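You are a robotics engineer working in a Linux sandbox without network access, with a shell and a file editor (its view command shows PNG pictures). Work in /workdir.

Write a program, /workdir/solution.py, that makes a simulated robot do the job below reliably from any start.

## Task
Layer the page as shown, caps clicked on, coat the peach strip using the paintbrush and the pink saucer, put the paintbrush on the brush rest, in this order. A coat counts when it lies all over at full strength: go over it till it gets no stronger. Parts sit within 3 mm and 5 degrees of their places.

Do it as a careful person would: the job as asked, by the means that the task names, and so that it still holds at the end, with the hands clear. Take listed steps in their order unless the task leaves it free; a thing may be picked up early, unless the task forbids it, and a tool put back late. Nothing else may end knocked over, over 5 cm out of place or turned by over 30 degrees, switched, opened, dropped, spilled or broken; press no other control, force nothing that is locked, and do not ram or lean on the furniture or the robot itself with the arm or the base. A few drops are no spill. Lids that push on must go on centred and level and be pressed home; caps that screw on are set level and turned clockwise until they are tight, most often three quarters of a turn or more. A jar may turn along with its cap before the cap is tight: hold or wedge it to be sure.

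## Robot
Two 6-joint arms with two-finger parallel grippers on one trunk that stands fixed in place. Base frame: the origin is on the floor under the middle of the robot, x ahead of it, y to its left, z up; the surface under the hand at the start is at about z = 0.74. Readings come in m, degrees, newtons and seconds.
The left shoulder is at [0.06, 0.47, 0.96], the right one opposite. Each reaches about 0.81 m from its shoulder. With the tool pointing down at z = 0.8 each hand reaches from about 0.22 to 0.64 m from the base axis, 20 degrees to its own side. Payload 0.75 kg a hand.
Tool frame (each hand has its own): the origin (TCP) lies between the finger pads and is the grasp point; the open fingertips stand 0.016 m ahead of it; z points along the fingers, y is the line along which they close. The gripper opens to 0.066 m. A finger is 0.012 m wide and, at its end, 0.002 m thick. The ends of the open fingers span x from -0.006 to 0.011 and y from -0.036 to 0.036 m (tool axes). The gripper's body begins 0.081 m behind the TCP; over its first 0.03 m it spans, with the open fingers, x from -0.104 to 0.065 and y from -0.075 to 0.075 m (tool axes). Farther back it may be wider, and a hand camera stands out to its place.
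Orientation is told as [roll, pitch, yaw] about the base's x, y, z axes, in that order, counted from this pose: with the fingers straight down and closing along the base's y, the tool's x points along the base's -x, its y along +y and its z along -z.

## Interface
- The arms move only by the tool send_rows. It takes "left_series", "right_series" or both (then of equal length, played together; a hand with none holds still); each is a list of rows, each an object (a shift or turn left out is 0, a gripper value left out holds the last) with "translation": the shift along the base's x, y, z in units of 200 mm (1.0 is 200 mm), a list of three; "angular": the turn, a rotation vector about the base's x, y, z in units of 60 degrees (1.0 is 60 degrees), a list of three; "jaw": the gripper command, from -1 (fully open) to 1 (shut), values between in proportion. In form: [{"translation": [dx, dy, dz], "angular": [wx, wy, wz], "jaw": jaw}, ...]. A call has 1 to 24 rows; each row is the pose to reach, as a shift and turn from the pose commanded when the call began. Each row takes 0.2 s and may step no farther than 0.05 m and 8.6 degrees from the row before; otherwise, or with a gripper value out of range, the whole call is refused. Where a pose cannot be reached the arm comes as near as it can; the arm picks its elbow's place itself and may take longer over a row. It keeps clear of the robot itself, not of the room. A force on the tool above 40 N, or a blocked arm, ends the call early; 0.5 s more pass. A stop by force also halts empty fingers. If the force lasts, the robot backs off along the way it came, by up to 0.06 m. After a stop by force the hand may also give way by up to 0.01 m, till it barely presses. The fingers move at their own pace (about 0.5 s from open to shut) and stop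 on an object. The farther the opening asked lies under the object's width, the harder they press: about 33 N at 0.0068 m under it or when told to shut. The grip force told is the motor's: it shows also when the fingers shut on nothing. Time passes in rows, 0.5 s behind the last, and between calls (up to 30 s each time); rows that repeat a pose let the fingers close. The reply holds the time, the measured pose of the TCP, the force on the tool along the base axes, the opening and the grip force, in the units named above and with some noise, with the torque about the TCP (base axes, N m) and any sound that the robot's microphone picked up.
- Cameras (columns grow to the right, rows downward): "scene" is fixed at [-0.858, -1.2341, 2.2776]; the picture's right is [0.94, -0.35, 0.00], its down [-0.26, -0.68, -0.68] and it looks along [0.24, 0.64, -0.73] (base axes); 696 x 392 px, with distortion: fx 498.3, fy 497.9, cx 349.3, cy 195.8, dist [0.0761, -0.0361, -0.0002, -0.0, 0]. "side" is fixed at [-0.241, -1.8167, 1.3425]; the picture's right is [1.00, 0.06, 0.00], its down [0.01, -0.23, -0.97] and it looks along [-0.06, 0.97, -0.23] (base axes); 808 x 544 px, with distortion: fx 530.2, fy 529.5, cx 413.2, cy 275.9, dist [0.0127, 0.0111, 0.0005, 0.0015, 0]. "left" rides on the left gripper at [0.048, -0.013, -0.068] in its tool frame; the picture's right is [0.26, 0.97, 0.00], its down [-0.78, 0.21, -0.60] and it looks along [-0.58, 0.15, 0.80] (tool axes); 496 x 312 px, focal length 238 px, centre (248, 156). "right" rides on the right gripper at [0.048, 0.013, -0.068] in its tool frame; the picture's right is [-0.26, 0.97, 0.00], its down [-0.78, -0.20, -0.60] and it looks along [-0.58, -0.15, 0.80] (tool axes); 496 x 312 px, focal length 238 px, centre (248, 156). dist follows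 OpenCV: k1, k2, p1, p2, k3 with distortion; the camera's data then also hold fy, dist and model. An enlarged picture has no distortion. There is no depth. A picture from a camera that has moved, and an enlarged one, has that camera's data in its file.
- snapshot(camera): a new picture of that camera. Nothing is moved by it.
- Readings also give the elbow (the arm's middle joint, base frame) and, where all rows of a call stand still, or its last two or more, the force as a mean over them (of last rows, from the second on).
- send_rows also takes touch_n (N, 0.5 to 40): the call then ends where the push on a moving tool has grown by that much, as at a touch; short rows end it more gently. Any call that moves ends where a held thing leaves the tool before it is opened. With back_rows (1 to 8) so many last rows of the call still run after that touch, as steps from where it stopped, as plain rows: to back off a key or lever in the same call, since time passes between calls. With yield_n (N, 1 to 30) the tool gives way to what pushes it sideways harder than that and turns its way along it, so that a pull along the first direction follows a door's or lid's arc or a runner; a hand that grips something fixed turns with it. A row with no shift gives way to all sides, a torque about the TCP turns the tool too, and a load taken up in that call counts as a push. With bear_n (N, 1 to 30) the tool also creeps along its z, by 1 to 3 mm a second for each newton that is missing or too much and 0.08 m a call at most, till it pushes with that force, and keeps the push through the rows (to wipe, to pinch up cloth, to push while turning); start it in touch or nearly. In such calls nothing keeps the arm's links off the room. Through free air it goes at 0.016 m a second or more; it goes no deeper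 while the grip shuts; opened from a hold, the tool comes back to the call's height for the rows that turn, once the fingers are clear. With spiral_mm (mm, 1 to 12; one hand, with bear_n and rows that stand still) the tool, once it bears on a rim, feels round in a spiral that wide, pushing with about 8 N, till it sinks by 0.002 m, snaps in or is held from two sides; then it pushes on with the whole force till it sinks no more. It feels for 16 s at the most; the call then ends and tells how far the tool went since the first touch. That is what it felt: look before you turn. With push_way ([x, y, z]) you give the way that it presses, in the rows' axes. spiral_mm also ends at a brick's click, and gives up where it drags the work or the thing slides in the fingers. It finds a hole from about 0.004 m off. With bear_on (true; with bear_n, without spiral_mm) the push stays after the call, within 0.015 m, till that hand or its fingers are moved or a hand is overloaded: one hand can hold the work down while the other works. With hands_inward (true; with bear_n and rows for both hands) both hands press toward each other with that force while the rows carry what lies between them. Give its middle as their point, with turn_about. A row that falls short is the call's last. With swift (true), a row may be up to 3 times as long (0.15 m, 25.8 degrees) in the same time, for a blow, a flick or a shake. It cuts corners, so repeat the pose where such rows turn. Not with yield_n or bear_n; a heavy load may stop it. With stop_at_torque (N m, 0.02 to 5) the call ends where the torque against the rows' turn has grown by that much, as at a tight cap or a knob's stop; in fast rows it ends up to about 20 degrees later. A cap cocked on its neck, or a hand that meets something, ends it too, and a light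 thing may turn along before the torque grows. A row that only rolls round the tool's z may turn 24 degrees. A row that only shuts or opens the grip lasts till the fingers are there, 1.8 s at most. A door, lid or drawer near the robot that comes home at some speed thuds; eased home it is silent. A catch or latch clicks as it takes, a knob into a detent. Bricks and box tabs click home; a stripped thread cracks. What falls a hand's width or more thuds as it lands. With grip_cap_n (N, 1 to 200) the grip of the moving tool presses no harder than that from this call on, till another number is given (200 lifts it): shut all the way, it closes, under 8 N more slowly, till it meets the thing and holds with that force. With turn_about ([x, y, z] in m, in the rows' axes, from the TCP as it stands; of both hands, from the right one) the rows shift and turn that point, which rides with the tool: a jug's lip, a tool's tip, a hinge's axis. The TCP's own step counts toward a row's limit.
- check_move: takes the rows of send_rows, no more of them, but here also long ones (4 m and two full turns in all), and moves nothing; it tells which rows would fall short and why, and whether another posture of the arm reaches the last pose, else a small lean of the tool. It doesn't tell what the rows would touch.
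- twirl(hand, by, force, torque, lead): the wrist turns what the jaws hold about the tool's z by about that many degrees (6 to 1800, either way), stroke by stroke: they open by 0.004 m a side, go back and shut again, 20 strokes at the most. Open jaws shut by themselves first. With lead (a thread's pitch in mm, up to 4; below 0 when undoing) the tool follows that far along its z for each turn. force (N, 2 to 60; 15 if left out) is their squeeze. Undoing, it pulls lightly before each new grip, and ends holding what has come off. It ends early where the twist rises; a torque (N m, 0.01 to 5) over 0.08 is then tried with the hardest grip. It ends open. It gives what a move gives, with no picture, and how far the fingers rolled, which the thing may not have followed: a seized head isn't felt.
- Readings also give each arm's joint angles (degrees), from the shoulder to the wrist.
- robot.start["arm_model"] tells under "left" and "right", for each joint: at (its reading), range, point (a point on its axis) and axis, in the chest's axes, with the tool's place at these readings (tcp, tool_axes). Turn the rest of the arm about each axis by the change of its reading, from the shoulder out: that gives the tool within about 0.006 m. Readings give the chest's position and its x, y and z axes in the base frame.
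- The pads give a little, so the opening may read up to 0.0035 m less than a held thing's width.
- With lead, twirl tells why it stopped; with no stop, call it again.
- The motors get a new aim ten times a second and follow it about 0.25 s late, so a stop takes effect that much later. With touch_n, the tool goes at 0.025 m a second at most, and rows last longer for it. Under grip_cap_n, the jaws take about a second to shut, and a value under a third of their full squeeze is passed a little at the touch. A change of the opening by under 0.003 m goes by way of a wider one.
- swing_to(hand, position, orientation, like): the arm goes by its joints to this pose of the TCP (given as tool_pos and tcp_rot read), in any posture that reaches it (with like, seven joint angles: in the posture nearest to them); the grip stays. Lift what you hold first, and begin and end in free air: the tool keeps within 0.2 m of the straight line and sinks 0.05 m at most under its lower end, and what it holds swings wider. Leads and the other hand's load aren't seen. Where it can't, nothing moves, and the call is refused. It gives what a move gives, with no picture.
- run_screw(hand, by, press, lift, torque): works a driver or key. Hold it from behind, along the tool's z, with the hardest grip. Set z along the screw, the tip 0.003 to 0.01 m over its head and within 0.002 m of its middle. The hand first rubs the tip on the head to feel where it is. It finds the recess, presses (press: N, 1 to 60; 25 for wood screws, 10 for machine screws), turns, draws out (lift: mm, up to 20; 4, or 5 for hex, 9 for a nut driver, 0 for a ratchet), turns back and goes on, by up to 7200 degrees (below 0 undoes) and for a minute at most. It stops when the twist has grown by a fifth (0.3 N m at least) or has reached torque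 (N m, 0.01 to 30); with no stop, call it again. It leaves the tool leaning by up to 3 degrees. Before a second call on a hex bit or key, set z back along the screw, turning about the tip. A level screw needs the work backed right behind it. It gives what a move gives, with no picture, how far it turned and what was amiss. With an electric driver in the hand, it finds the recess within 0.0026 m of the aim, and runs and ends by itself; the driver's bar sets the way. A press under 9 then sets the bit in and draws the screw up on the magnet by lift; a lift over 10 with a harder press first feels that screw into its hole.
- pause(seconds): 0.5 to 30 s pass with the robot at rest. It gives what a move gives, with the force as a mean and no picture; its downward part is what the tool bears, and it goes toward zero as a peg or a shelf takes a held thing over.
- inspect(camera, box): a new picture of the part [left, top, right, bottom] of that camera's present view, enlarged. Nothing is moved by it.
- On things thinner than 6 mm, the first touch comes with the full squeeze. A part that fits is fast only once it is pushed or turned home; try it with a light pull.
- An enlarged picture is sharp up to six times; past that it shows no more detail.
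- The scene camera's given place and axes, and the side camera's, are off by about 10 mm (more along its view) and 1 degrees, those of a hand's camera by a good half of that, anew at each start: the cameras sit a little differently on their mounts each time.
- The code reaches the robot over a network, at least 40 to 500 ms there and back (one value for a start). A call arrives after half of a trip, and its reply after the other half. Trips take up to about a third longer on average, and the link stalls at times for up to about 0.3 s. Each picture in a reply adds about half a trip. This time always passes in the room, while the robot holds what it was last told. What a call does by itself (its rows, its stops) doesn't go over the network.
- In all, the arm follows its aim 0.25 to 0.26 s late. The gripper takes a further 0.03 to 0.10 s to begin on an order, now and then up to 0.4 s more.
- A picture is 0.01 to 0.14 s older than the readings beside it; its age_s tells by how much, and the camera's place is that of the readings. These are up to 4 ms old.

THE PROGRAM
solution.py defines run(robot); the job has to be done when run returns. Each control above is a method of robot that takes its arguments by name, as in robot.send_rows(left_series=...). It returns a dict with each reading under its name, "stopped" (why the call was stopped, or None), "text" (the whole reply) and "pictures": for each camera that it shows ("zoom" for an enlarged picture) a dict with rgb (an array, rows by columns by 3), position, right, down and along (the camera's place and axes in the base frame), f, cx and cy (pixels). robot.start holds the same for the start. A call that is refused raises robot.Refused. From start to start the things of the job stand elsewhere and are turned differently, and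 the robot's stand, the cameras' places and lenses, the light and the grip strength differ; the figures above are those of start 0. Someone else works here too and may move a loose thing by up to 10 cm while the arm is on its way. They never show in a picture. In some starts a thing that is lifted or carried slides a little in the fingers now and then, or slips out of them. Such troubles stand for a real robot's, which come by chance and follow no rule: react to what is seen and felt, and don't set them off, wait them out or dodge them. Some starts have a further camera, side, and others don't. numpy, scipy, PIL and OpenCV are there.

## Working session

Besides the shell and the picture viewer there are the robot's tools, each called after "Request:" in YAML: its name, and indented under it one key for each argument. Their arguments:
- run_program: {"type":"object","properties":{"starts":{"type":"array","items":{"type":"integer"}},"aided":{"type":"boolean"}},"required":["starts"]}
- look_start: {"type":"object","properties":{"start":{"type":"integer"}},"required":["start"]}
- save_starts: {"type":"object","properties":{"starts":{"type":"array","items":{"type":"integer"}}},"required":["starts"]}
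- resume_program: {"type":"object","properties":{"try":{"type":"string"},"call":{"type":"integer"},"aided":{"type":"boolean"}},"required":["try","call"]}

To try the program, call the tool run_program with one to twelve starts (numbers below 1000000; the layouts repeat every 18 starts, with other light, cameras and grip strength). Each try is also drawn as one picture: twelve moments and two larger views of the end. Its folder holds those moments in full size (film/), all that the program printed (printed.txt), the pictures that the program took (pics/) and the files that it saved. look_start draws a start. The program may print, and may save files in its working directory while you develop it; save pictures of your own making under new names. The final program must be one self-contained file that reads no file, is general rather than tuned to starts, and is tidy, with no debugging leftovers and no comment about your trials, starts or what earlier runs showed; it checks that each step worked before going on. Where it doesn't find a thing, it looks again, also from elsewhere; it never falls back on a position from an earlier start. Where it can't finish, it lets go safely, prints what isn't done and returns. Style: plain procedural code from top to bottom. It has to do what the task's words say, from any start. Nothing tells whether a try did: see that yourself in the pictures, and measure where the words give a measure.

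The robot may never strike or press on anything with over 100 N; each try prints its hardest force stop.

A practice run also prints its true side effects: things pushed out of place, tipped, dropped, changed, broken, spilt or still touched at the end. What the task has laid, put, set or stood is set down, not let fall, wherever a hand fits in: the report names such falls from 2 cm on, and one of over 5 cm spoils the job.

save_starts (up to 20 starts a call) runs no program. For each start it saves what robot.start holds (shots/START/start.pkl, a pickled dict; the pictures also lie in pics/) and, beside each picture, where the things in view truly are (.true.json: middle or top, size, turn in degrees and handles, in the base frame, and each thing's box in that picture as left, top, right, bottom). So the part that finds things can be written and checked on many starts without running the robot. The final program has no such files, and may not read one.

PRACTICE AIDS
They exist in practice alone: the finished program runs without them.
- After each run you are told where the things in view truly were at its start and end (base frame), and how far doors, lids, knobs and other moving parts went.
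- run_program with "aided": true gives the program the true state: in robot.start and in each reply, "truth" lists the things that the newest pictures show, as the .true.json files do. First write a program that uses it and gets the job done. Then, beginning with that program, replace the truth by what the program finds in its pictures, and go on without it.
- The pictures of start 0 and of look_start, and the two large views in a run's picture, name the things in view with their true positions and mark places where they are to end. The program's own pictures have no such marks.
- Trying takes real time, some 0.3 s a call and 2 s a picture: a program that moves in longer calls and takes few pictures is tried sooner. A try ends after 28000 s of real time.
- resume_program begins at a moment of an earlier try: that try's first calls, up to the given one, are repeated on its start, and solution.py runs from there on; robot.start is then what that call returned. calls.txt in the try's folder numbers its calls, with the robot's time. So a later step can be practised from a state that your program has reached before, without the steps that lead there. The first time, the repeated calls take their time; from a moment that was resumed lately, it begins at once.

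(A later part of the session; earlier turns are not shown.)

Request:
run_program:
  starts: [200,201,202,203,204,205,206,207,208,209,210,211]
  aided: false

```text
start 200: the program ran to its end; ended at 889 s after 458 calls; force stops 0; side effects: none; picture: runs/097_start200/film.png
truly, at the start (base frame, m): blue strip middle [0.49, 0.225, 0.763], turned -90.0 degrees; blue strip middle [0.49, -0.15, 0.763], turned -90.0 degrees; black strip middle [0.49, 0.305, 0.763], turned -90.0 degrees; black strip middle [0.49, 0.375, 0.763], turned -90.0 degrees; peach strip middle [0.49, 0.138, 0.763], turned -90.0 degrees; post cap middle [0.347, 0.003, 0.755], turned 123.0 degrees; post cap middle [0.363, -0.404, 0.755], turned -13.0 degrees; post cap middle [0.506, -0.407, 0.755], turned -1.0 degrees; post cap middle [0.639, -0.155, 0.755], turned -166.0 degrees; post cap middle [0.322, -0.111, 0.746], turned 43.0 degrees; post cap middle [0.442, -0.213, 0.755], turned -42.0 degrees; paintbrush middle [0.401, -0.204, 0.764], turned -145.0 degrees; pink saucer middle [0.616, -0.378, 0.755], turned 93.0 degrees; brush rest top [0.465, -0.235, 0.765], turned 90.0 degrees; paintbrush bristles middle [0.316, -0.264, 0.749], turned to 0.1 degrees (shut -45.0, open 45.0); journal with brass posts middle [0.49, 0.0, 0.765], turned -90.0 degrees
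truly, at the end (base frame, m): blue strip middle [0.49, 0.04, 0.763], turned -90.0 degrees; blue strip middle [0.49, -0.04, 0.763], turned -90.0 degrees; black strip middle [0.489, -0.04, 0.767], turned -90.0 degrees; black strip middle [0.49, 0.04, 0.767], turned -90.0 degrees; peach strip middle [0.49, 0.0, 0.771], turned -90.0 degrees; post cap middle [0.576, 0.04, 0.776], turned 153.0 degrees; post cap middle [0.576, 0.0, 0.78], turned 64.0 degrees; post cap middle [0.404, -0.04, 0.776], turned 41.0 degrees; post cap middle [0.576, -0.04, 0.776], turned -140.0 degrees; post cap middle [0.404, 0.0, 0.78], turned 87.0 degrees; post cap middle [0.404, 0.04, 0.776], turned 40.0 degrees; paintbrush middle [0.465, -0.236, 0.77], turned 0.0 degrees; pink saucer middle [0.616, -0.378, 0.755], turned 93.0 degrees; brush rest top [0.465, -0.235, 0.765], turned 90.0 degrees; paintbrush bristles middle [0.57, -0.236, 0.771], turned to 0.1 degrees (shut -45.0, open 45.0)
truly, parts that move: paintbrush bristles turns from -45 (shut) to 45 (open) degrees: 0.1 at the start, -18 to 0.1 on the way, 0.1 at the end

start 201: the program ran to its end; ended at 1018 s after 523 calls; force stops 0; side effects: none; picture: runs/097_start201/film.png
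truly, at the start (base frame, m): blue strip middle [0.54, 0.275, 0.763], turned -90.0 degrees; blue strip middle [0.54, -0.1, 0.763], turned -90.0 degrees; black strip middle [0.54, 0.355, 0.763], turned -90.0 degrees; black strip middle [0.54, 0.425, 0.763], turned -90.0 degrees; peach strip middle [0.54, 0.188, 0.763], turned -90.0 degrees; post cap middle [0.545, -0.157, 0.755], turned 103.0 degrees; post cap middle [0.36, -0.288, 0.746], turned 61.0 degrees; post cap middle [0.416, -0.14, 0.755], turned 175.0 degrees; post cap middle [0.621, -0.222, 0.755], turned -116.0 degrees; paintbrush middle [0.517, -0.187, 0.756], turned -36.0 degrees; pink saucer middle [0.665, -0.299, 0.755], turned 25.0 degrees; brush rest top [0.515, -0.185, 0.765], turned 90.0 degrees; journal with brass posts middle [0.54, 0.05, 0.765], turned -90.0 degrees; brown work board middle [0.54, 0.05, 0.755], turned -90.0 degrees
truly, at the end (base frame, m): blue strip middle [0.54, 0.091, 0.763], turned -90.0 degrees; blue strip middle [0.539, 0.011, 0.763], turned -90.0 degrees; black strip middle [0.54, 0.09, 0.767], turned -90.0 degrees; black strip middle [0.54, 0.01, 0.767], turned -90.0 degrees; peach strip middle [0.539, 0.051, 0.771], turned -90.0 degrees; post cap middle [0.453, 0.051, 0.78], turned 154.0 degrees; post cap middle [0.625, 0.051, 0.78], turned -15.0 degrees; post cap middle [0.625, 0.011, 0.776], turned -134.0 degrees; post cap middle [0.453, 0.091, 0.776], turned 77.0 degrees; post cap middle [0.625, 0.091, 0.776], turned 178.0 degrees; post cap middle [0.453, 0.011, 0.776], turned -74.0 degrees; paintbrush middle [0.514, -0.185, 0.771], turned -1.0 degrees; pink saucer middle [0.665, -0.299, 0.755], turned 25.0 degrees; brush rest top [0.515, -0.185, 0.765],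 turned 90.0 degrees
truly, parts that move: paintbrush bristles turns from -45 (shut) to 45 (open) degrees: 0.1 at the start, -17.5 to 1.7 on the way, 0.1 at the end

start 202: the program ran to its end; ended at 1387 s after 680 calls; force stops 0; side effects: none; picture: runs/097_start202/film.png
truly, at the start (base frame, m): blue strip middle [0.54, 0.175, 0.763], turned -90.0 degrees; blue strip middle [0.54, -0.2, 0.763], turned -90.0 degrees; black strip middle [0.54, 0.255, 0.763], turned -90.0 degrees; black strip middle [0.54, 0.325, 0.763], turned -90.0 degrees; peach strip middle [0.54, 0.088, 0.763], turned -90.0 degrees; post cap middle [0.402, -0.341, 0.755], turned 114.0 degrees; post cap middle [0.608, -0.264, 0.755], turned -167.0 degrees; post cap middle [0.354, -0.07, 0.746], turned -26.0 degrees; post cap middle [0.571, -0.253, 0.755], turned 94.0 degrees; post cap middle [0.443, -0.146, 0.755], turned -25.0 degrees; post cap middle [0.407, -0.379, 0.755], turned -78.0 degrees; paintbrush middle [0.517, -0.285, 0.77], turned 0.0 degrees; pink saucer middle [0.682, -0.378, 0.755], turned -63.0 degrees; brush rest top [0.515, -0.285, 0.765], turned 90.0 degrees; journal with brass posts middle [0.54, -0.05, 0.765], turned -90.0 degrees; brown work board middle [0.54, -0.05, 0.755], turned -90.0 degrees
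truly, at the end (base frame, m): blue strip middle [0.54, -0.011, 0.763], turned -90.0 degrees; blue strip middle [0.539, -0.09, 0.763], turned -90.0 degrees; black strip middle [0.539, -0.09, 0.767], turned -90.0 degrees; black strip middle [0.539, -0.011, 0.767], turned -90.0 degrees; peach strip middle [0.539, -0.05, 0.771], turned -90.0 degrees; post cap middle [0.453, -0.01, 0.776], turned -169.0 degrees; post cap middle [0.453, -0.05, 0.78], turned -66.0 degrees; post cap middle [0.625, -0.011, 0.776], turned -97.0 degrees; post cap middle [0.625, -0.051, 0.78], turned -164.0 degrees; post cap middle [0.625, -0.091, 0.776], turned -78.0 degrees; post cap middle [0.453, -0.09, 0.776], turned -47.0 degrees; paintbrush middle [0.514, -0.285, 0.77], turned 0.0 degrees; pink saucer middle [0.682, -0.378, 0.755], turned -63.0 degrees; brush rest top [0.515, -0.285, 0.765], turned 90.0 degrees; paintbrush bristles middle [0.619, -0.286, 0.771], turned to 0.1 degrees (shut -45.0, open 45.0)
truly, parts that move: paintbrush bristles turns from -45 (shut) to 45 (open) degrees: 0.1 at the start, -18.3 to 0.1 on the way, 0.1 at the end

start 203: the program ran to its end; ended at 954 s after 450 calls; force stops 0; side effects: none; picture: runs/097_start203/film.png
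truly, at the start (base frame, m): blue strip middle [0.49, 0.325, 0.763], turned -90.0 degrees; blue strip middle [0.49, -0.05, 0.763], turned -90.0 degrees; black strip middle [0.49, 0.405, 0.763], turned -90.0 degrees; black strip middle [0.49, 0.475, 0.763], turned -90.0 degrees; peach strip middle [0.49, 0.238, 0.763], turned -90.0 degrees; post cap middle [0.35, -0.151, 0.755], turned -38.0 degrees; post cap middle [0.459, -0.158, 0.755], turned 164.0 degrees; post cap middle [0.345, -0.277, 0.755], turned -168.0 degrees; post cap middle [0.482, -0.416, 0.746], turned -142.0 degrees; post cap middle [0.635, -0.116, 0.755], turned 89.0 degrees; post cap middle [0.476, 0.0, 0.755], turned -128.0 degrees; paintbrush middle [0.573, -0.146, 0.756], turned -142.0 degrees; pink saucer middle [0.522, -0.335, 0.752], turned 40.0 degrees; brush rest top [0.465, -0.135, 0.765], turned 90.0 degrees; paintbrush bristles middle [0.491, -0.211, 0.754], turned to 0.1 degrees (shut -45.0, open 45.0); journal with brass posts middle [0.49, 0.1, 0.765], turned -90.0 degrees
truly, at the end (base frame, m): blue strip middle [0.49, 0.14, 0.763], turned -90.0 degrees; blue strip middle [0.49, 0.06, 0.763], turned -90.0 degrees; black strip middle [0.49, 0.141, 0.767], turned -90.0 degrees; black strip middle [0.489, 0.06, 0.767], turned -90.0 degrees; peach strip middle [0.489, 0.1, 0.771], turned -90.0 degrees; post cap middle [0.575, 0.061, 0.776], turned -13.0 degrees; post cap middle [0.403, 0.141, 0.776], turned -176.0 degrees; post cap middle [0.403, 0.101, 0.78], turned -129.0 degrees; post cap middle [0.403, 0.061, 0.776], turned -49.0 degrees; post cap middle [0.575, 0.101, 0.78], turned 110.0 degrees; post cap middle [0.575, 0.141, 0.776], turned -141.0 degrees; paintbrush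 middle [0.465, -0.133, 0.771], turned 0.0 degrees; pink saucer middle [0.523, -0.336, 0.752], turned 39.0 degrees; brush rest top [0.465, -0.135, 0.765], turned 90.0 degrees
truly, parts that move: paintbrush bristles turns from -45 (shut) to 45 (open) degrees: 0.1 at the start, -22.5 to 0.1 on the way, 0.1 at the end

start 204: the program ran to its end; ended at 911 s after 397 calls; force stops 0; side effects: none; picture: runs/097_start204/film.png
truly, at the start (base frame, m): blue strip middle [0.49, 0.225, 0.763], turned -90.0 degrees; blue strip middle [0.49, -0.15, 0.763], turned -90.0 degrees; black strip middle [0.49, 0.305, 0.763], turned -90.0 degrees; black strip middle [0.49, 0.375, 0.763], turned -90.0 degrees; peach strip middle [0.49, 0.138, 0.763], turned -90.0 degrees; post cap middle [0.325, -0.012, 0.746], turned 132.0 degrees; post cap middle [0.351, -0.262, 0.755], turned 68.0 degrees; post cap middle [0.482, -0.477, 0.746], turned -177.0 degrees; post cap middle [0.361, -0.354, 0.755], turned 15.0 degrees; post cap middle [0.469, -0.222, 0.755], turned 47.0 degrees; post cap middle [0.376, -0.481, 0.746], turned -81.0 degrees; paintbrush middle [0.449, -0.259, 0.761], turned 94.0 degrees; pink saucer middle [0.596, -0.29, 0.755], turned 135.0 degrees; brush rest top [0.465, -0.235, 0.765], turned 90.0 degrees; paintbrush bristles middle [0.442, -0.155, 0.771], turned to 0.1 degrees (shut -45.0, open 45.0); journal with brass posts middle [0.49, 0.0, 0.765], turned -90.0 degrees
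truly, at the end (base frame, m): blue strip middle [0.489, 0.04, 0.763], turned -90.0 degrees; blue strip middle [0.489, -0.04, 0.763], turned -90.0 degrees; black strip middle [0.489, 0.04, 0.767], turned -90.0 degrees; black strip middle [0.489, -0.04, 0.767], turned -90.0 degrees; peach strip middle [0.489, 0.0, 0.771], turned -90.0 degrees; post cap middle [0.575, 0.039, 0.776], turned 77.0 degrees; post cap middle [0.403, -0.041, 0.776], turned 144.0 degrees; post cap middle [0.403, 0.039, 0.776], turned -89.0 degrees; post cap middle [0.403, -0.001, 0.78], turned 123.0 degrees; post cap middle [0.575, -0.041, 0.776], turned 118.0 degrees; post cap middle [0.575, -0.001, 0.78], turned 13.0 degrees; paintbrush middle [0.466, -0.235, 0.77], turned -1.0 degrees; pink saucer middle [0.596, -0.29, 0.755], turned 135.0 degrees; brush rest top [0.465, -0.235, 0.765], turned 90.0 degrees
truly, parts that move: paintbrush bristles turns from -45 (shut) to 45 (open) degrees: 0.1 at the start, -26.7 to 0.1 on the way, 0.1 at the end

start 205: the program ran to its end; ended at 804 s after 430 calls; force stops 0; side effects: none; picture: runs/097_start205/film.png
truly, at the start (base frame, m): blue strip middle [0.44, 0.225, 0.763], turned -90.0 degrees; blue strip middle [0.44, -0.15, 0.763], turned -90.0 degrees; black strip middle [0.44, 0.305, 0.763], turned -90.0 degrees; black strip middle [0.44, 0.375, 0.763], turned -90.0 degrees; peach strip middle [0.44, 0.138, 0.763], turned -90.0 degrees; post cap middle [0.598, -0.164, 0.747], turned -90.0 degrees; post cap middle [0.282, -0.367, 0.746], turned -81.0 degrees; post cap middle [0.27, -0.086, 0.746], turned 153.0 degrees; post cap middle [0.435, -0.28, 0.755], turned 103.0 degrees; post cap middle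 [0.501, -0.371, 0.755], turned -179.0 degrees; paintbrush middle [0.507, -0.238, 0.768], turned -178.0 degrees; pink saucer middle [0.536, -0.257, 0.755], turned -26.0 degrees; brush rest top [0.415, -0.235, 0.765], turned 90.0 degrees; paintbrush bristles middle [0.403, -0.242, 0.774], turned to 0.1 degrees (shut -45.0, open 45.0); journal with brass posts middle [0.44, 0.0, 0.765], turned -90.0 degrees; brown work board middle [0.44, 0.0, 0.755], turned -90.0 degrees
truly, at the end (base frame, m): blue strip middle [0.441, 0.04, 0.763], turned -90.0 degrees; blue strip middle [0.44, -0.039, 0.763], turned -90.0 degrees; black strip middle [0.44, 0.04, 0.767], turned -90.0 degrees; black strip middle [0.439, -0.04, 0.767], turned -90.0 degrees; peach strip middle [0.439, 0.0, 0.771], turned -91.0 degrees; post cap middle [0.354, 0.0, 0.78], turned 18.0 degrees; post cap middle [0.526, 0.0, 0.78], turned 151.0 degrees; post cap middle [0.526, 0.04, 0.776], turned -121.0 degrees; post cap middle [0.526, -0.04, 0.776], turned 177.0 degrees; post cap middle [0.354, 0.04, 0.776], turned -109.0 degrees; post cap middle [0.354, -0.04, 0.776], turned 87.0 degrees; paintbrush middle [0.416, -0.234, 0.77], turned 0.0 degrees; pink saucer middle [0.536, -0.257, 0.755], turned -26.0 degrees; brush rest top [0.415, -0.235, 0.765], turned 90.0 degrees; paintbrush bristles middle [0.521, -0.234, 0.771], turned to 0.1 degrees (shut -45.0, open 45.0)
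truly, parts that move: paintbrush bristles turns from -45 (shut) to 45 (open) degrees: 0.1 at the start, -22.8 to 0.1 on the way, 0.1 at the end

start 206: the program ran to its end; ended at 747 s after 400 calls; force stops 0; side effects: none; picture: runs/097_start206/film.png
truly, at the start (base frame, m): blue strip middle [0.44, 0.275, 0.763], turned -90.0 degrees; blue strip middle [0.44, -0.1, 0.763], turned -90.0 degrees; black strip middle [0.44, 0.355, 0.763], turned -90.0 degrees; black strip middle [0.44, 0.425, 0.763], turned -90.0 degrees; peach strip middle [0.44, 0.188, 0.763], turned -90.0 degrees; post cap middle [0.342, -0.16, 0.755], turned -128.0 degrees; post cap middle [0.609, -0.109, 0.746], turned -122.0 degrees; post cap middle [0.45, -0.047, 0.755], turned -80.0 degrees; post cap middle [0.612, -0.285, 0.746], turned -39.0 degrees; paintbrush middle [0.509, -0.177, 0.764], turned 2.0 degrees; pink saucer middle [0.523, -0.314, 0.755], turned 87.0 degrees; brush rest top [0.415, -0.185, 0.765], turned 90.0 degrees; journal with brass posts middle [0.44, 0.05, 0.765], turned -90.0 degrees; brown work board middle [0.44, 0.05, 0.755], turned -90.0 degrees
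truly, at the end (base frame, m): blue strip middle [0.44, 0.091, 0.763], turned -90.0 degrees; blue strip middle [0.439, 0.009, 0.763], turned -90.0 degrees; black strip middle [0.441, 0.09, 0.767], turned -90.0 degrees; black strip middle [0.44, 0.01, 0.767], turned -90.0 degrees; peach strip middle [0.439, 0.05, 0.771], turned -91.0 degrees; post cap middle [0.526, 0.01, 0.776], turned -70.0 degrees; post cap middle [0.526, 0.05, 0.78], turned -32.0 degrees; post cap middle [0.526, 0.09, 0.776], turned -67.0 degrees; post cap middle [0.662, -0.284, 0.746], turned -38.0 degrees; post cap middle [0.354, 0.091, 0.776], turned 77.0 degrees; post cap middle [0.354, 0.011, 0.776], turned -150.0 degrees; paintbrush middle [0.442, -0.264, 0.756], turned 30.0 degrees; pink saucer middle [0.523, -0.314, 0.755], turned 87.0 degrees; brush rest top [0.415, -0.185, 0.765], turned 90.0 degrees; paintbrush bristles middle [0.533, -0.212, 0.754], turned to 0.1 degrees (shut -45.0, open 45.0)
truly, parts that move: paintbrush bristles turns from -45 (shut) to 45 (open) degrees: 0.1 at the start, 0.1 to 0.1 on the way, 0.1 at the end
Stopped: no more caps are to be found. Not done: capping post 6; checking the page; coating the peach strip; laying the paintbrush on its rest.

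start 207: the program ran to its end; ended at 1195 s after 518 calls; force stops 0; side effects: none; picture: runs/097_start207/film.png
truly, at the start (base frame, m): blue strip middle [0.44, 0.325, 0.763], turned -90.0 degrees; blue strip middle [0.44, -0.05, 0.763], turned -90.0 degrees; black strip middle [0.44, 0.405, 0.763], turned -90.0 degrees; black strip middle [0.44, 0.475, 0.763], turned -90.0 degrees; peach strip middle [0.44, 0.238, 0.763], turned -90.0 degrees; post cap middle [0.583, -0.092, 0.755], turned 61.0 degrees; post cap middle [0.302, 0.048, 0.755], turned 56.0 degrees; post cap middle [0.316, -0.366, 0.746], turned 112.0 degrees; post cap middle [0.258, -0.305, 0.746], turned 6.0 degrees; post cap middle [0.431, -0.181, 0.755], turned -144.0 degrees; post cap middle [0.528, -0.142, 0.755], turned 1.0 degrees; paintbrush middle [0.479, -0.097, 0.768], turned -91.0 degrees; pink saucer middle [0.543, -0.258, 0.755], turned -5.0 degrees; brush rest top [0.415, -0.135, 0.765], turned 90.0 degrees; journal with brass posts middle [0.44, 0.1, 0.765], turned -90.0 degrees; brown work board middle [0.44, 0.1, 0.755], turned -90.0 degrees
truly, at the end (base frame, m): blue strip middle [0.439, 0.14, 0.763], turned -90.0 degrees; blue strip middle [0.44, 0.06, 0.763], turned -90.0 degrees; black strip middle [0.439, 0.14, 0.767], turned -90.0 degrees; black strip middle [0.44, 0.06, 0.767], turned -90.0 degrees; peach strip middle [0.439, 0.1, 0.771], turned -89.0 degrees; post cap middle [0.526, 0.1, 0.78], turned 141.0 degrees; post cap middle [0.525, 0.14, 0.776], turned 20.0 degrees; post cap middle [0.354, 0.059, 0.776], turned 77.0 degrees; post cap middle [0.354, 0.099, 0.78], turned -57.0 degrees; post cap middle [0.353, 0.139, 0.776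], turned -108.0 degrees; post cap middle [0.526, 0.06, 0.776], turned 20.0 degrees; paintbrush middle [0.414, -0.135, 0.771], turned 0.0 degrees; pink saucer middle [0.543, -0.258, 0.755], turned -5.0 degrees; brush rest top [0.415, -0.135, 0.765], turned 90.0 degrees; paintbrush bristles middle [0.519, -0.136, 0.771], turned to 0.1 degrees (shut -45.0, open 45.0); journal with brass posts middle [0.44, 0.1, 0.765], turned -90.0 degrees
truly, parts that move: paintbrush bristles turns from -45 (shut) to 45 (open) degrees: -1.2 at the start, -18.4 to 0.1 on the way, 0.1 at the end

start 208: the program ran to its end; ended at 868 s after 496 calls; force stops 0; side effects: none; picture: runs/097_start208/film.png
truly, at the start (base frame, m): blue strip middle [0.49, 0.325, 0.763], turned -90.0 degrees; blue strip middle [0.49, -0.05, 0.763], turned -90.0 degrees; black strip middle [0.49, 0.405, 0.763], turned -90.0 degrees; black strip middle [0.49, 0.475, 0.763], turned -90.0 degrees; peach strip middle [0.49, 0.238, 0.763], turned -90.0 degrees; post cap middle [0.605, -0.196, 0.755], turned 157.0 degrees; post cap middle [0.307, -0.286, 0.746], turned 145.0 degrees; post cap middle [0.426, -0.168, 0.755], turned 41.0 degrees; post cap middle [0.363, 0.017, 0.755], turned -173.0 degrees; post cap middle [0.557, 0.001, 0.755], turned -44.0 degrees; post cap middle [0.322, -0.182, 0.746], turned -65.0 degrees; paintbrush middle [0.467, -0.135, 0.77], turned 0.0 degrees; pink saucer middle [0.441, -0.41, 0.746], turned -107.0 degrees; brush rest top [0.465, -0.135, 0.765], turned 90.0 degrees; journal with brass posts middle [0.49, 0.1, 0.765], turned -90.0 degrees; brown work board middle [0.49, 0.1, 0.755], turned -90.0 degrees
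truly, at the end (base frame, m): blue strip middle [0.489, 0.141, 0.763], turned -90.0 degrees; blue strip middle [0.49, 0.06, 0.763], turned -90.0 degrees; black strip middle [0.49, 0.14, 0.767], turned -90.0 degrees; black strip middle [0.489, 0.06, 0.767], turned -90.0 degrees; peach strip middle [0.489, 0.101, 0.771], turned -90.0 degrees; post cap middle [0.403, 0.06, 0.776], turned -173.0 degrees; post cap middle [0.575, 0.1, 0.78], turned -177.0 degrees; post cap middle [0.403, 0.14, 0.776], turned 21.0 degrees; post cap middle [0.575, 0.14, 0.776], turned -122.0 degrees; post cap middle [0.575, 0.06, 0.776], turned -25.0 degrees; post cap middle [0.403, 0.1, 0.78], turned -30.0 degrees; paintbrush middle [0.464, -0.134, 0.771], turned 0.0 degrees; pink saucer middle [0.441, -0.41, 0.746], turned -107.0 degrees; brush rest top [0.465, -0.135, 0.765], turned 90.0 degrees
truly, parts that move: paintbrush bristles turns from -45 (shut) to 45 (open) degrees: 0.1 at the start, -20 to 13.4 on the way, 0.1 at the end

start 209: the program ran to its end; ended at 1000 s after 478 calls; force stops 0; side effects: none; picture: runs/097_start209/film.png
truly, at the start (base frame, m): blue strip middle [0.49, 0.275, 0.763], turned -90.0 degrees; blue strip middle [0.49, -0.1, 0.763], turned -90.0 degrees; black strip middle [0.49, 0.355, 0.763], turned -90.0 degrees; black strip middle [0.49, 0.425, 0.763], turned -90.0 degrees; peach strip middle [0.49, 0.188, 0.763], turned -90.0 degrees; post cap middle [0.357, -0.423, 0.746], turned -149.0 degrees; post cap middle [0.412, -0.217, 0.755], turned -72.0 degrees; post cap middle [0.347, -0.052, 0.755], turned -47.0 degrees; post cap middle [0.555, -0.05, 0.755], turned -117.0 degrees; post cap middle [0.508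, -0.421, 0.746], turned 11.0 degrees; post cap middle [0.418, -0.049, 0.755], turned 71.0 degrees; paintbrush middle [0.467, -0.185, 0.77], turned 0.0 degrees; pink saucer middle [0.466, -0.317, 0.755], turned -73.0 degrees; brush rest top [0.465, -0.185, 0.765], turned 90.0 degrees; journal with brass posts middle [0.49, 0.05, 0.765], turned -90.0 degrees; brown work board middle [0.49, 0.05, 0.755], turned -90.0 degrees
truly, at the end (base frame, m): blue strip middle [0.49, 0.09, 0.763], turned -90.0 degrees; blue strip middle [0.49, 0.009, 0.763], turned -90.0 degrees; black strip middle [0.491, 0.089, 0.767], turned -90.0 degrees; black strip middle [0.491, 0.009, 0.767], turned -90.0 degrees; peach strip middle [0.49, 0.049, 0.771], turned -90.0 degrees; post cap middle [0.577, 0.05, 0.78], turned -82.0 degrees; post cap middle [0.405, 0.09, 0.776], turned -86.0 degrees; post cap middle [0.405, 0.05, 0.78], turned -51.0 degrees; post cap middle [0.576, 0.01, 0.776], turned -84.0 degrees; post cap middle [0.404, 0.01, 0.776], turned 60.0 degrees; post cap middle [0.577, 0.09, 0.776], turned 75.0 degrees; paintbrush middle [0.465, -0.185, 0.771], turned -1.0 degrees; pink saucer middle [0.466, -0.317, 0.755], turned -73.0 degrees; brush rest top [0.465, -0.185, 0.765], turned 90.0 degrees; paintbrush bristles middle [0.57, -0.186, 0.772], turned to 0.1 degrees (shut -45.0, open 45.0)
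truly, parts that move: paintbrush bristles turns from -45 (shut) to 45 (open) degrees: 0.1 at the start, -21.5 to 0.1 on the way, 0.1 at the end

start 210: the program ran to its end; ended at 928 s after 449 calls; force stops 0; side effects: none; picture: runs/097_start210/film.png
truly, at the start (base frame, m): blue strip middle [0.49, 0.225, 0.763], turned -90.0 degrees; blue strip middle [0.49, -0.15, 0.763], turned -90.0 degrees; black strip middle [0.49, 0.305, 0.763], turned -90.0 degrees; black strip middle [0.49, 0.375, 0.763], turned -90.0 degrees; peach strip middle [0.49, 0.138, 0.763], turned -90.0 degrees; post cap middle [0.454, -0.234, 0.755], turned 68.0 degrees; post cap middle [0.421, -0.501, 0.746], turned -67.0 degrees; post cap middle [0.404, -0.207, 0.755], turned -119.0 degrees; post cap middle [0.544, -0.367, 0.755], turned 110.0 degrees; post cap middle [0.63, -0.235, 0.755], turned 103.0 degrees; post cap middle [0.479, -0.39, 0.755], turned 75.0 degrees; paintbrush middle [0.377, -0.25, 0.761], turned 50.0 degrees; pink saucer middle [0.625, -0.353, 0.755], turned 136.0 degrees; brush rest top [0.465, -0.235, 0.765], turned 90.0 degrees; paintbrush bristles middle [0.444, -0.17, 0.773], turned to 0.1 degrees (shut -45.0, open 45.0); journal with brass posts middle [0.49, 0.0, 0.765], turned -90.0 degrees
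truly, at the end (base frame, m): blue strip middle [0.49, 0.04, 0.763], turned -90.0 degrees; blue strip middle [0.49, -0.04, 0.763], turned -90.0 degrees; black strip middle [0.491, 0.04, 0.767], turned -90.0 degrees; black strip middle [0.491, -0.04, 0.767], turned -90.0 degrees; peach strip middle [0.49, 0.001, 0.771], turned -90.0 degrees; post cap middle [0.404, 0.001, 0.78], turned 109.0 degrees; post cap middle [0.576, 0.0, 0.78], turned 20.0 degrees; post cap middle [0.576, 0.04, 0.776], turned 9.0 degrees; post cap middle [0.404, 0.041, 0.776], turned -173.0 degrees; post cap middle [0.576, -0.04, 0.776], turned 133.0 degrees; post cap middle [0.404, -0.039, 0.776], turned 116.0 degrees; paintbrush middle [0.466, -0.235, 0.77], turned 0.0 degrees; pink saucer middle [0.625, -0.353, 0.755], turned 136.0 degrees; brush rest top [0.465, -0.235, 0.765], turned 90.0 degrees
truly, parts that move: paintbrush bristles turns from -45 (shut) to 45 (open) degrees: 0.1 at the start, -22.3 to 0.1 on the way, 0.1 at the end

start 211: the program ran to its end; ended at 930 s after 509 calls; force stops 0; side effects: none; picture: runs/097_start211/film.png
truly, at the start (base frame, m): blue strip middle [0.54, 0.375, 0.763], turned -90.0 degrees; blue strip middle [0.54, 0.0, 0.763], turned -90.0 degrees; black strip middle [0.54, 0.455, 0.763], turned -90.0 degrees; black strip middle [0.54, 0.525, 0.763], turned -90.0 degrees; peach strip middle [0.54, 0.288, 0.763], turned -90.0 degrees; post cap middle [0.364, 0.009, 0.746], turned 94.0 degrees; post cap middle [0.425, -0.262, 0.755], turned 142.0 degrees; post cap middle [0.362, 0.115, 0.746], turned -33.0 degrees; post cap middle [0.431, -0.106, 0.755], turned 98.0 degrees; post cap middle [0.561, -0.125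, 0.755], turned -168.0 degrees; paintbrush middle [0.482, -0.06, 0.768], turned -38.0 degrees; pink saucer middle [0.573, -0.202, 0.755], turned -112.0 degrees; brush rest top [0.515, -0.085, 0.765], turned 90.0 degrees; journal with brass posts middle [0.54, 0.15, 0.765], turned -90.0 degrees; paintbrush bristles middle [0.564, -0.125, 0.764], turned to -0.3 degrees (shut -45.0, open 45.0); brown work board middle [0.54, 0.15, 0.755], turned -90.0 degrees
truly, at the end (base frame, m): blue strip middle [0.54, 0.191, 0.763], turned -90.0 degrees; blue strip middle [0.54, 0.11, 0.763], turned -90.0 degrees; black strip middle [0.539, 0.19, 0.767], turned -90.0 degrees; black strip middle [0.54, 0.11, 0.767], turned -90.0 degrees; peach strip middle [0.539, 0.151, 0.771], turned -90.0 degrees; post cap middle [0.454, 0.111, 0.776], turned -108.0 degrees; post cap middle [0.626, 0.19, 0.776], turned 97.0 degrees; post cap middle [0.626, 0.15, 0.78], turned -131.0 degrees; post cap middle [0.626, 0.11, 0.776], turned 36.0 degrees; post cap middle [0.454, 0.191, 0.776], turned 75.0 degrees; post cap middle [0.454, 0.151, 0.78], turned -160.0 degrees; paintbrush middle [0.515, -0.083, 0.77], turned 0.0 degrees; pink saucer middle [0.573, -0.202, 0.755], turned -112.0 degrees; brush rest top [0.515, -0.085, 0.765], turned 90.0 degrees; journal with brass posts middle [0.54, 0.151, 0.765], turned -90.0 degrees
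truly, parts that move: paintbrush bristles turns from -45 (shut) to 45 (open) degrees: -0.3 at the start, -21 to 0.1 on the way, 0.1 at the end
```

View /workdir/runs/097_start206/film.png

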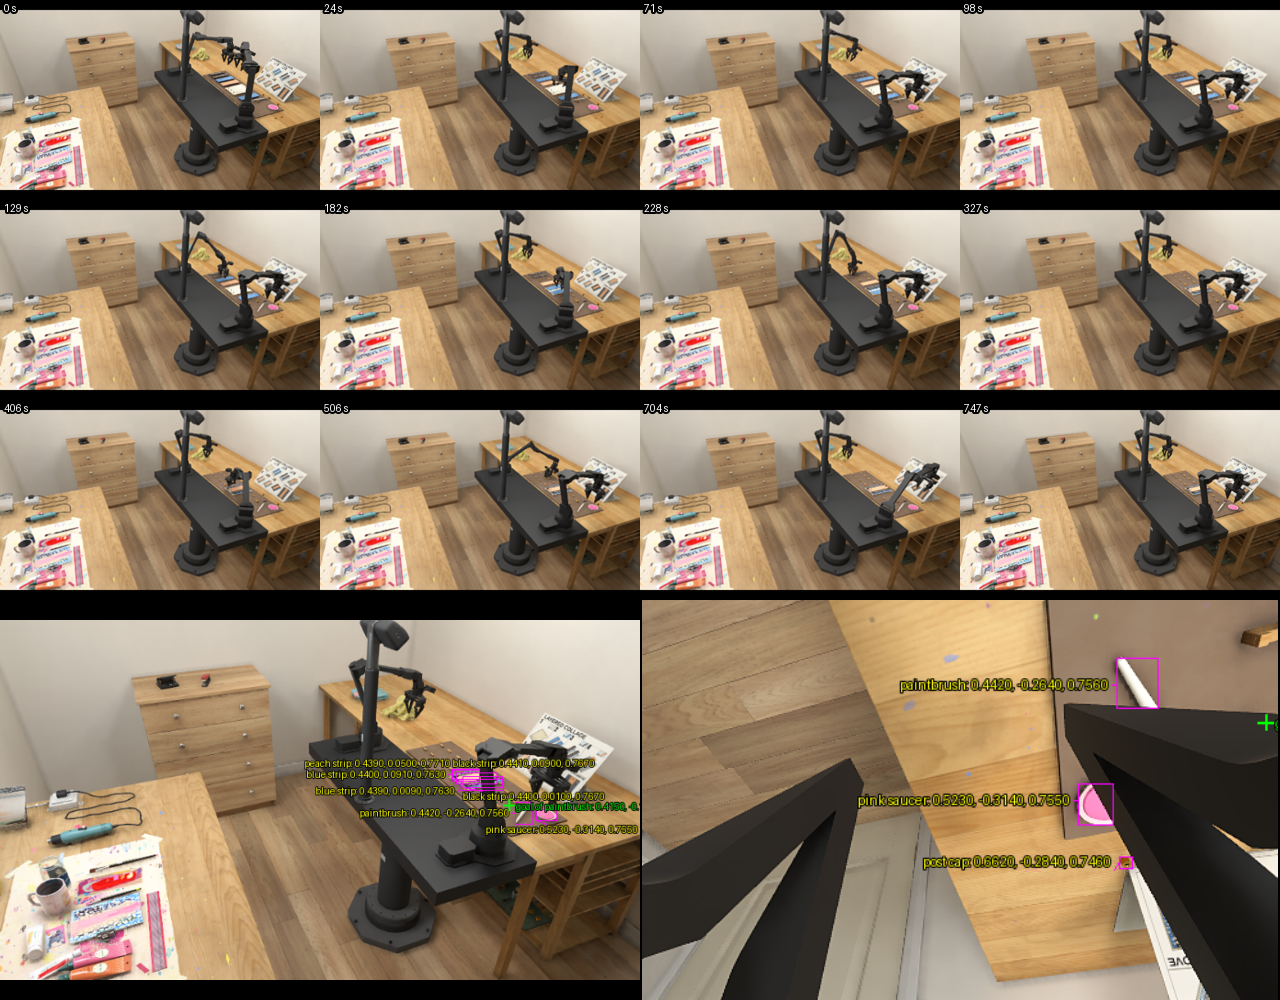

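```bash
cd /workdir; cat runs/097_start2*/printed.txt; ls runs/097_start206 runs/097_start206/pics | tail -50; tail -60 runs/097_start206/calls.txt | cut -c1-220
```

```text
Stopped: no more caps are to be found. Not done: capping post 6; checking the page; coating the peach strip; laying the paintbrush on its rest.
395_zoom.json
395_zoom.png
397_right.json
397_right.png
399_right.json
399_right.png
400_zoom.json
400_zoom.png
403_left.json
403_left.png
405_left.json
405_left.png
407_left.json
407_left.png
409_left.json
409_left.png
412_left.json
412_left.png
414_left.json
414_left.png
416_left.json
416_left.png
419_right.json
419_right.png
421_right.json
421_right.png
423_right.json
423_right.png
425_right.json
425_right.png
427_right.json
427_right.png
430_right.json
430_right.png
432_right.json
432_right.png
434_right.json
434_right.png
436_right.json
436_right.png
439_right.json
439_right.png
441_right.json
441_right.png
444_right.json
444_right.png
446_right.json
446_right.png
447_zoom.json
447_zoom.png
341 618.0 s send_rows
342 618.3 s snapshot
343 622.3 s send_rows
344 622.5 s snapshot
345 626.6 s send_rows
346 626.8 s snapshot
347 631.2 s send_rows
348 631.5 s snapshot
349 632.2 s inspect
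350 637.2 s send_rows
351 637.4 s snapshot
352 641.0 s send_rows
353 641.3 s snapshot
354 642.0 s inspect
355 647.5 s send_rows
356 649.7 s send_rows
357 650.0 s snapshot
358 652.6 s send_rows
359 652.9 s snapshot
360 656.2 s send_rows
361 656.5 s snapshot
362 661.2 s send_rows
363 661.4 s snapshot
364 664.5 s send_rows
365 664.8 s snapshot
366 668.0 s send_rows
367 668.2 s snapshot
368 672.0 s send_rows
369 672.2 s snapshot
370 677.3 s send_rows
371 682.7 s send_rows
372 683.0 s snapshot
373 686.2 s send_rows
374 686.5 s snapshot
375 690.9 s send_rows
376 691.2 s snapshot
377 694.7 s send_rows
378 695.0 s snapshot
379 698.9 s send_rows
380 699.1 s snapshot
381 703.8 s send_rows
382 704.1 s snapshot
383 707.9 s send_rows
384 708.1 s snapshot
385 712.2 s send_rows
386 712.5 s snapshot
387 716.5 s send_rows
388 716.8 s snapshot
389 723.1 s send_rows
390 725.5 s send_rows
391 725.7 s snapshot
392 727.7 s send_rows
393 727.9 s snapshot
394 733.7 s send_rows
395 736.5 s send_rows
396 736.7 s snapshot
397 740.3 s send_rows
398 740.6 s snapshot
399 741.3 s inspect
400 746.9 s send_rows
```

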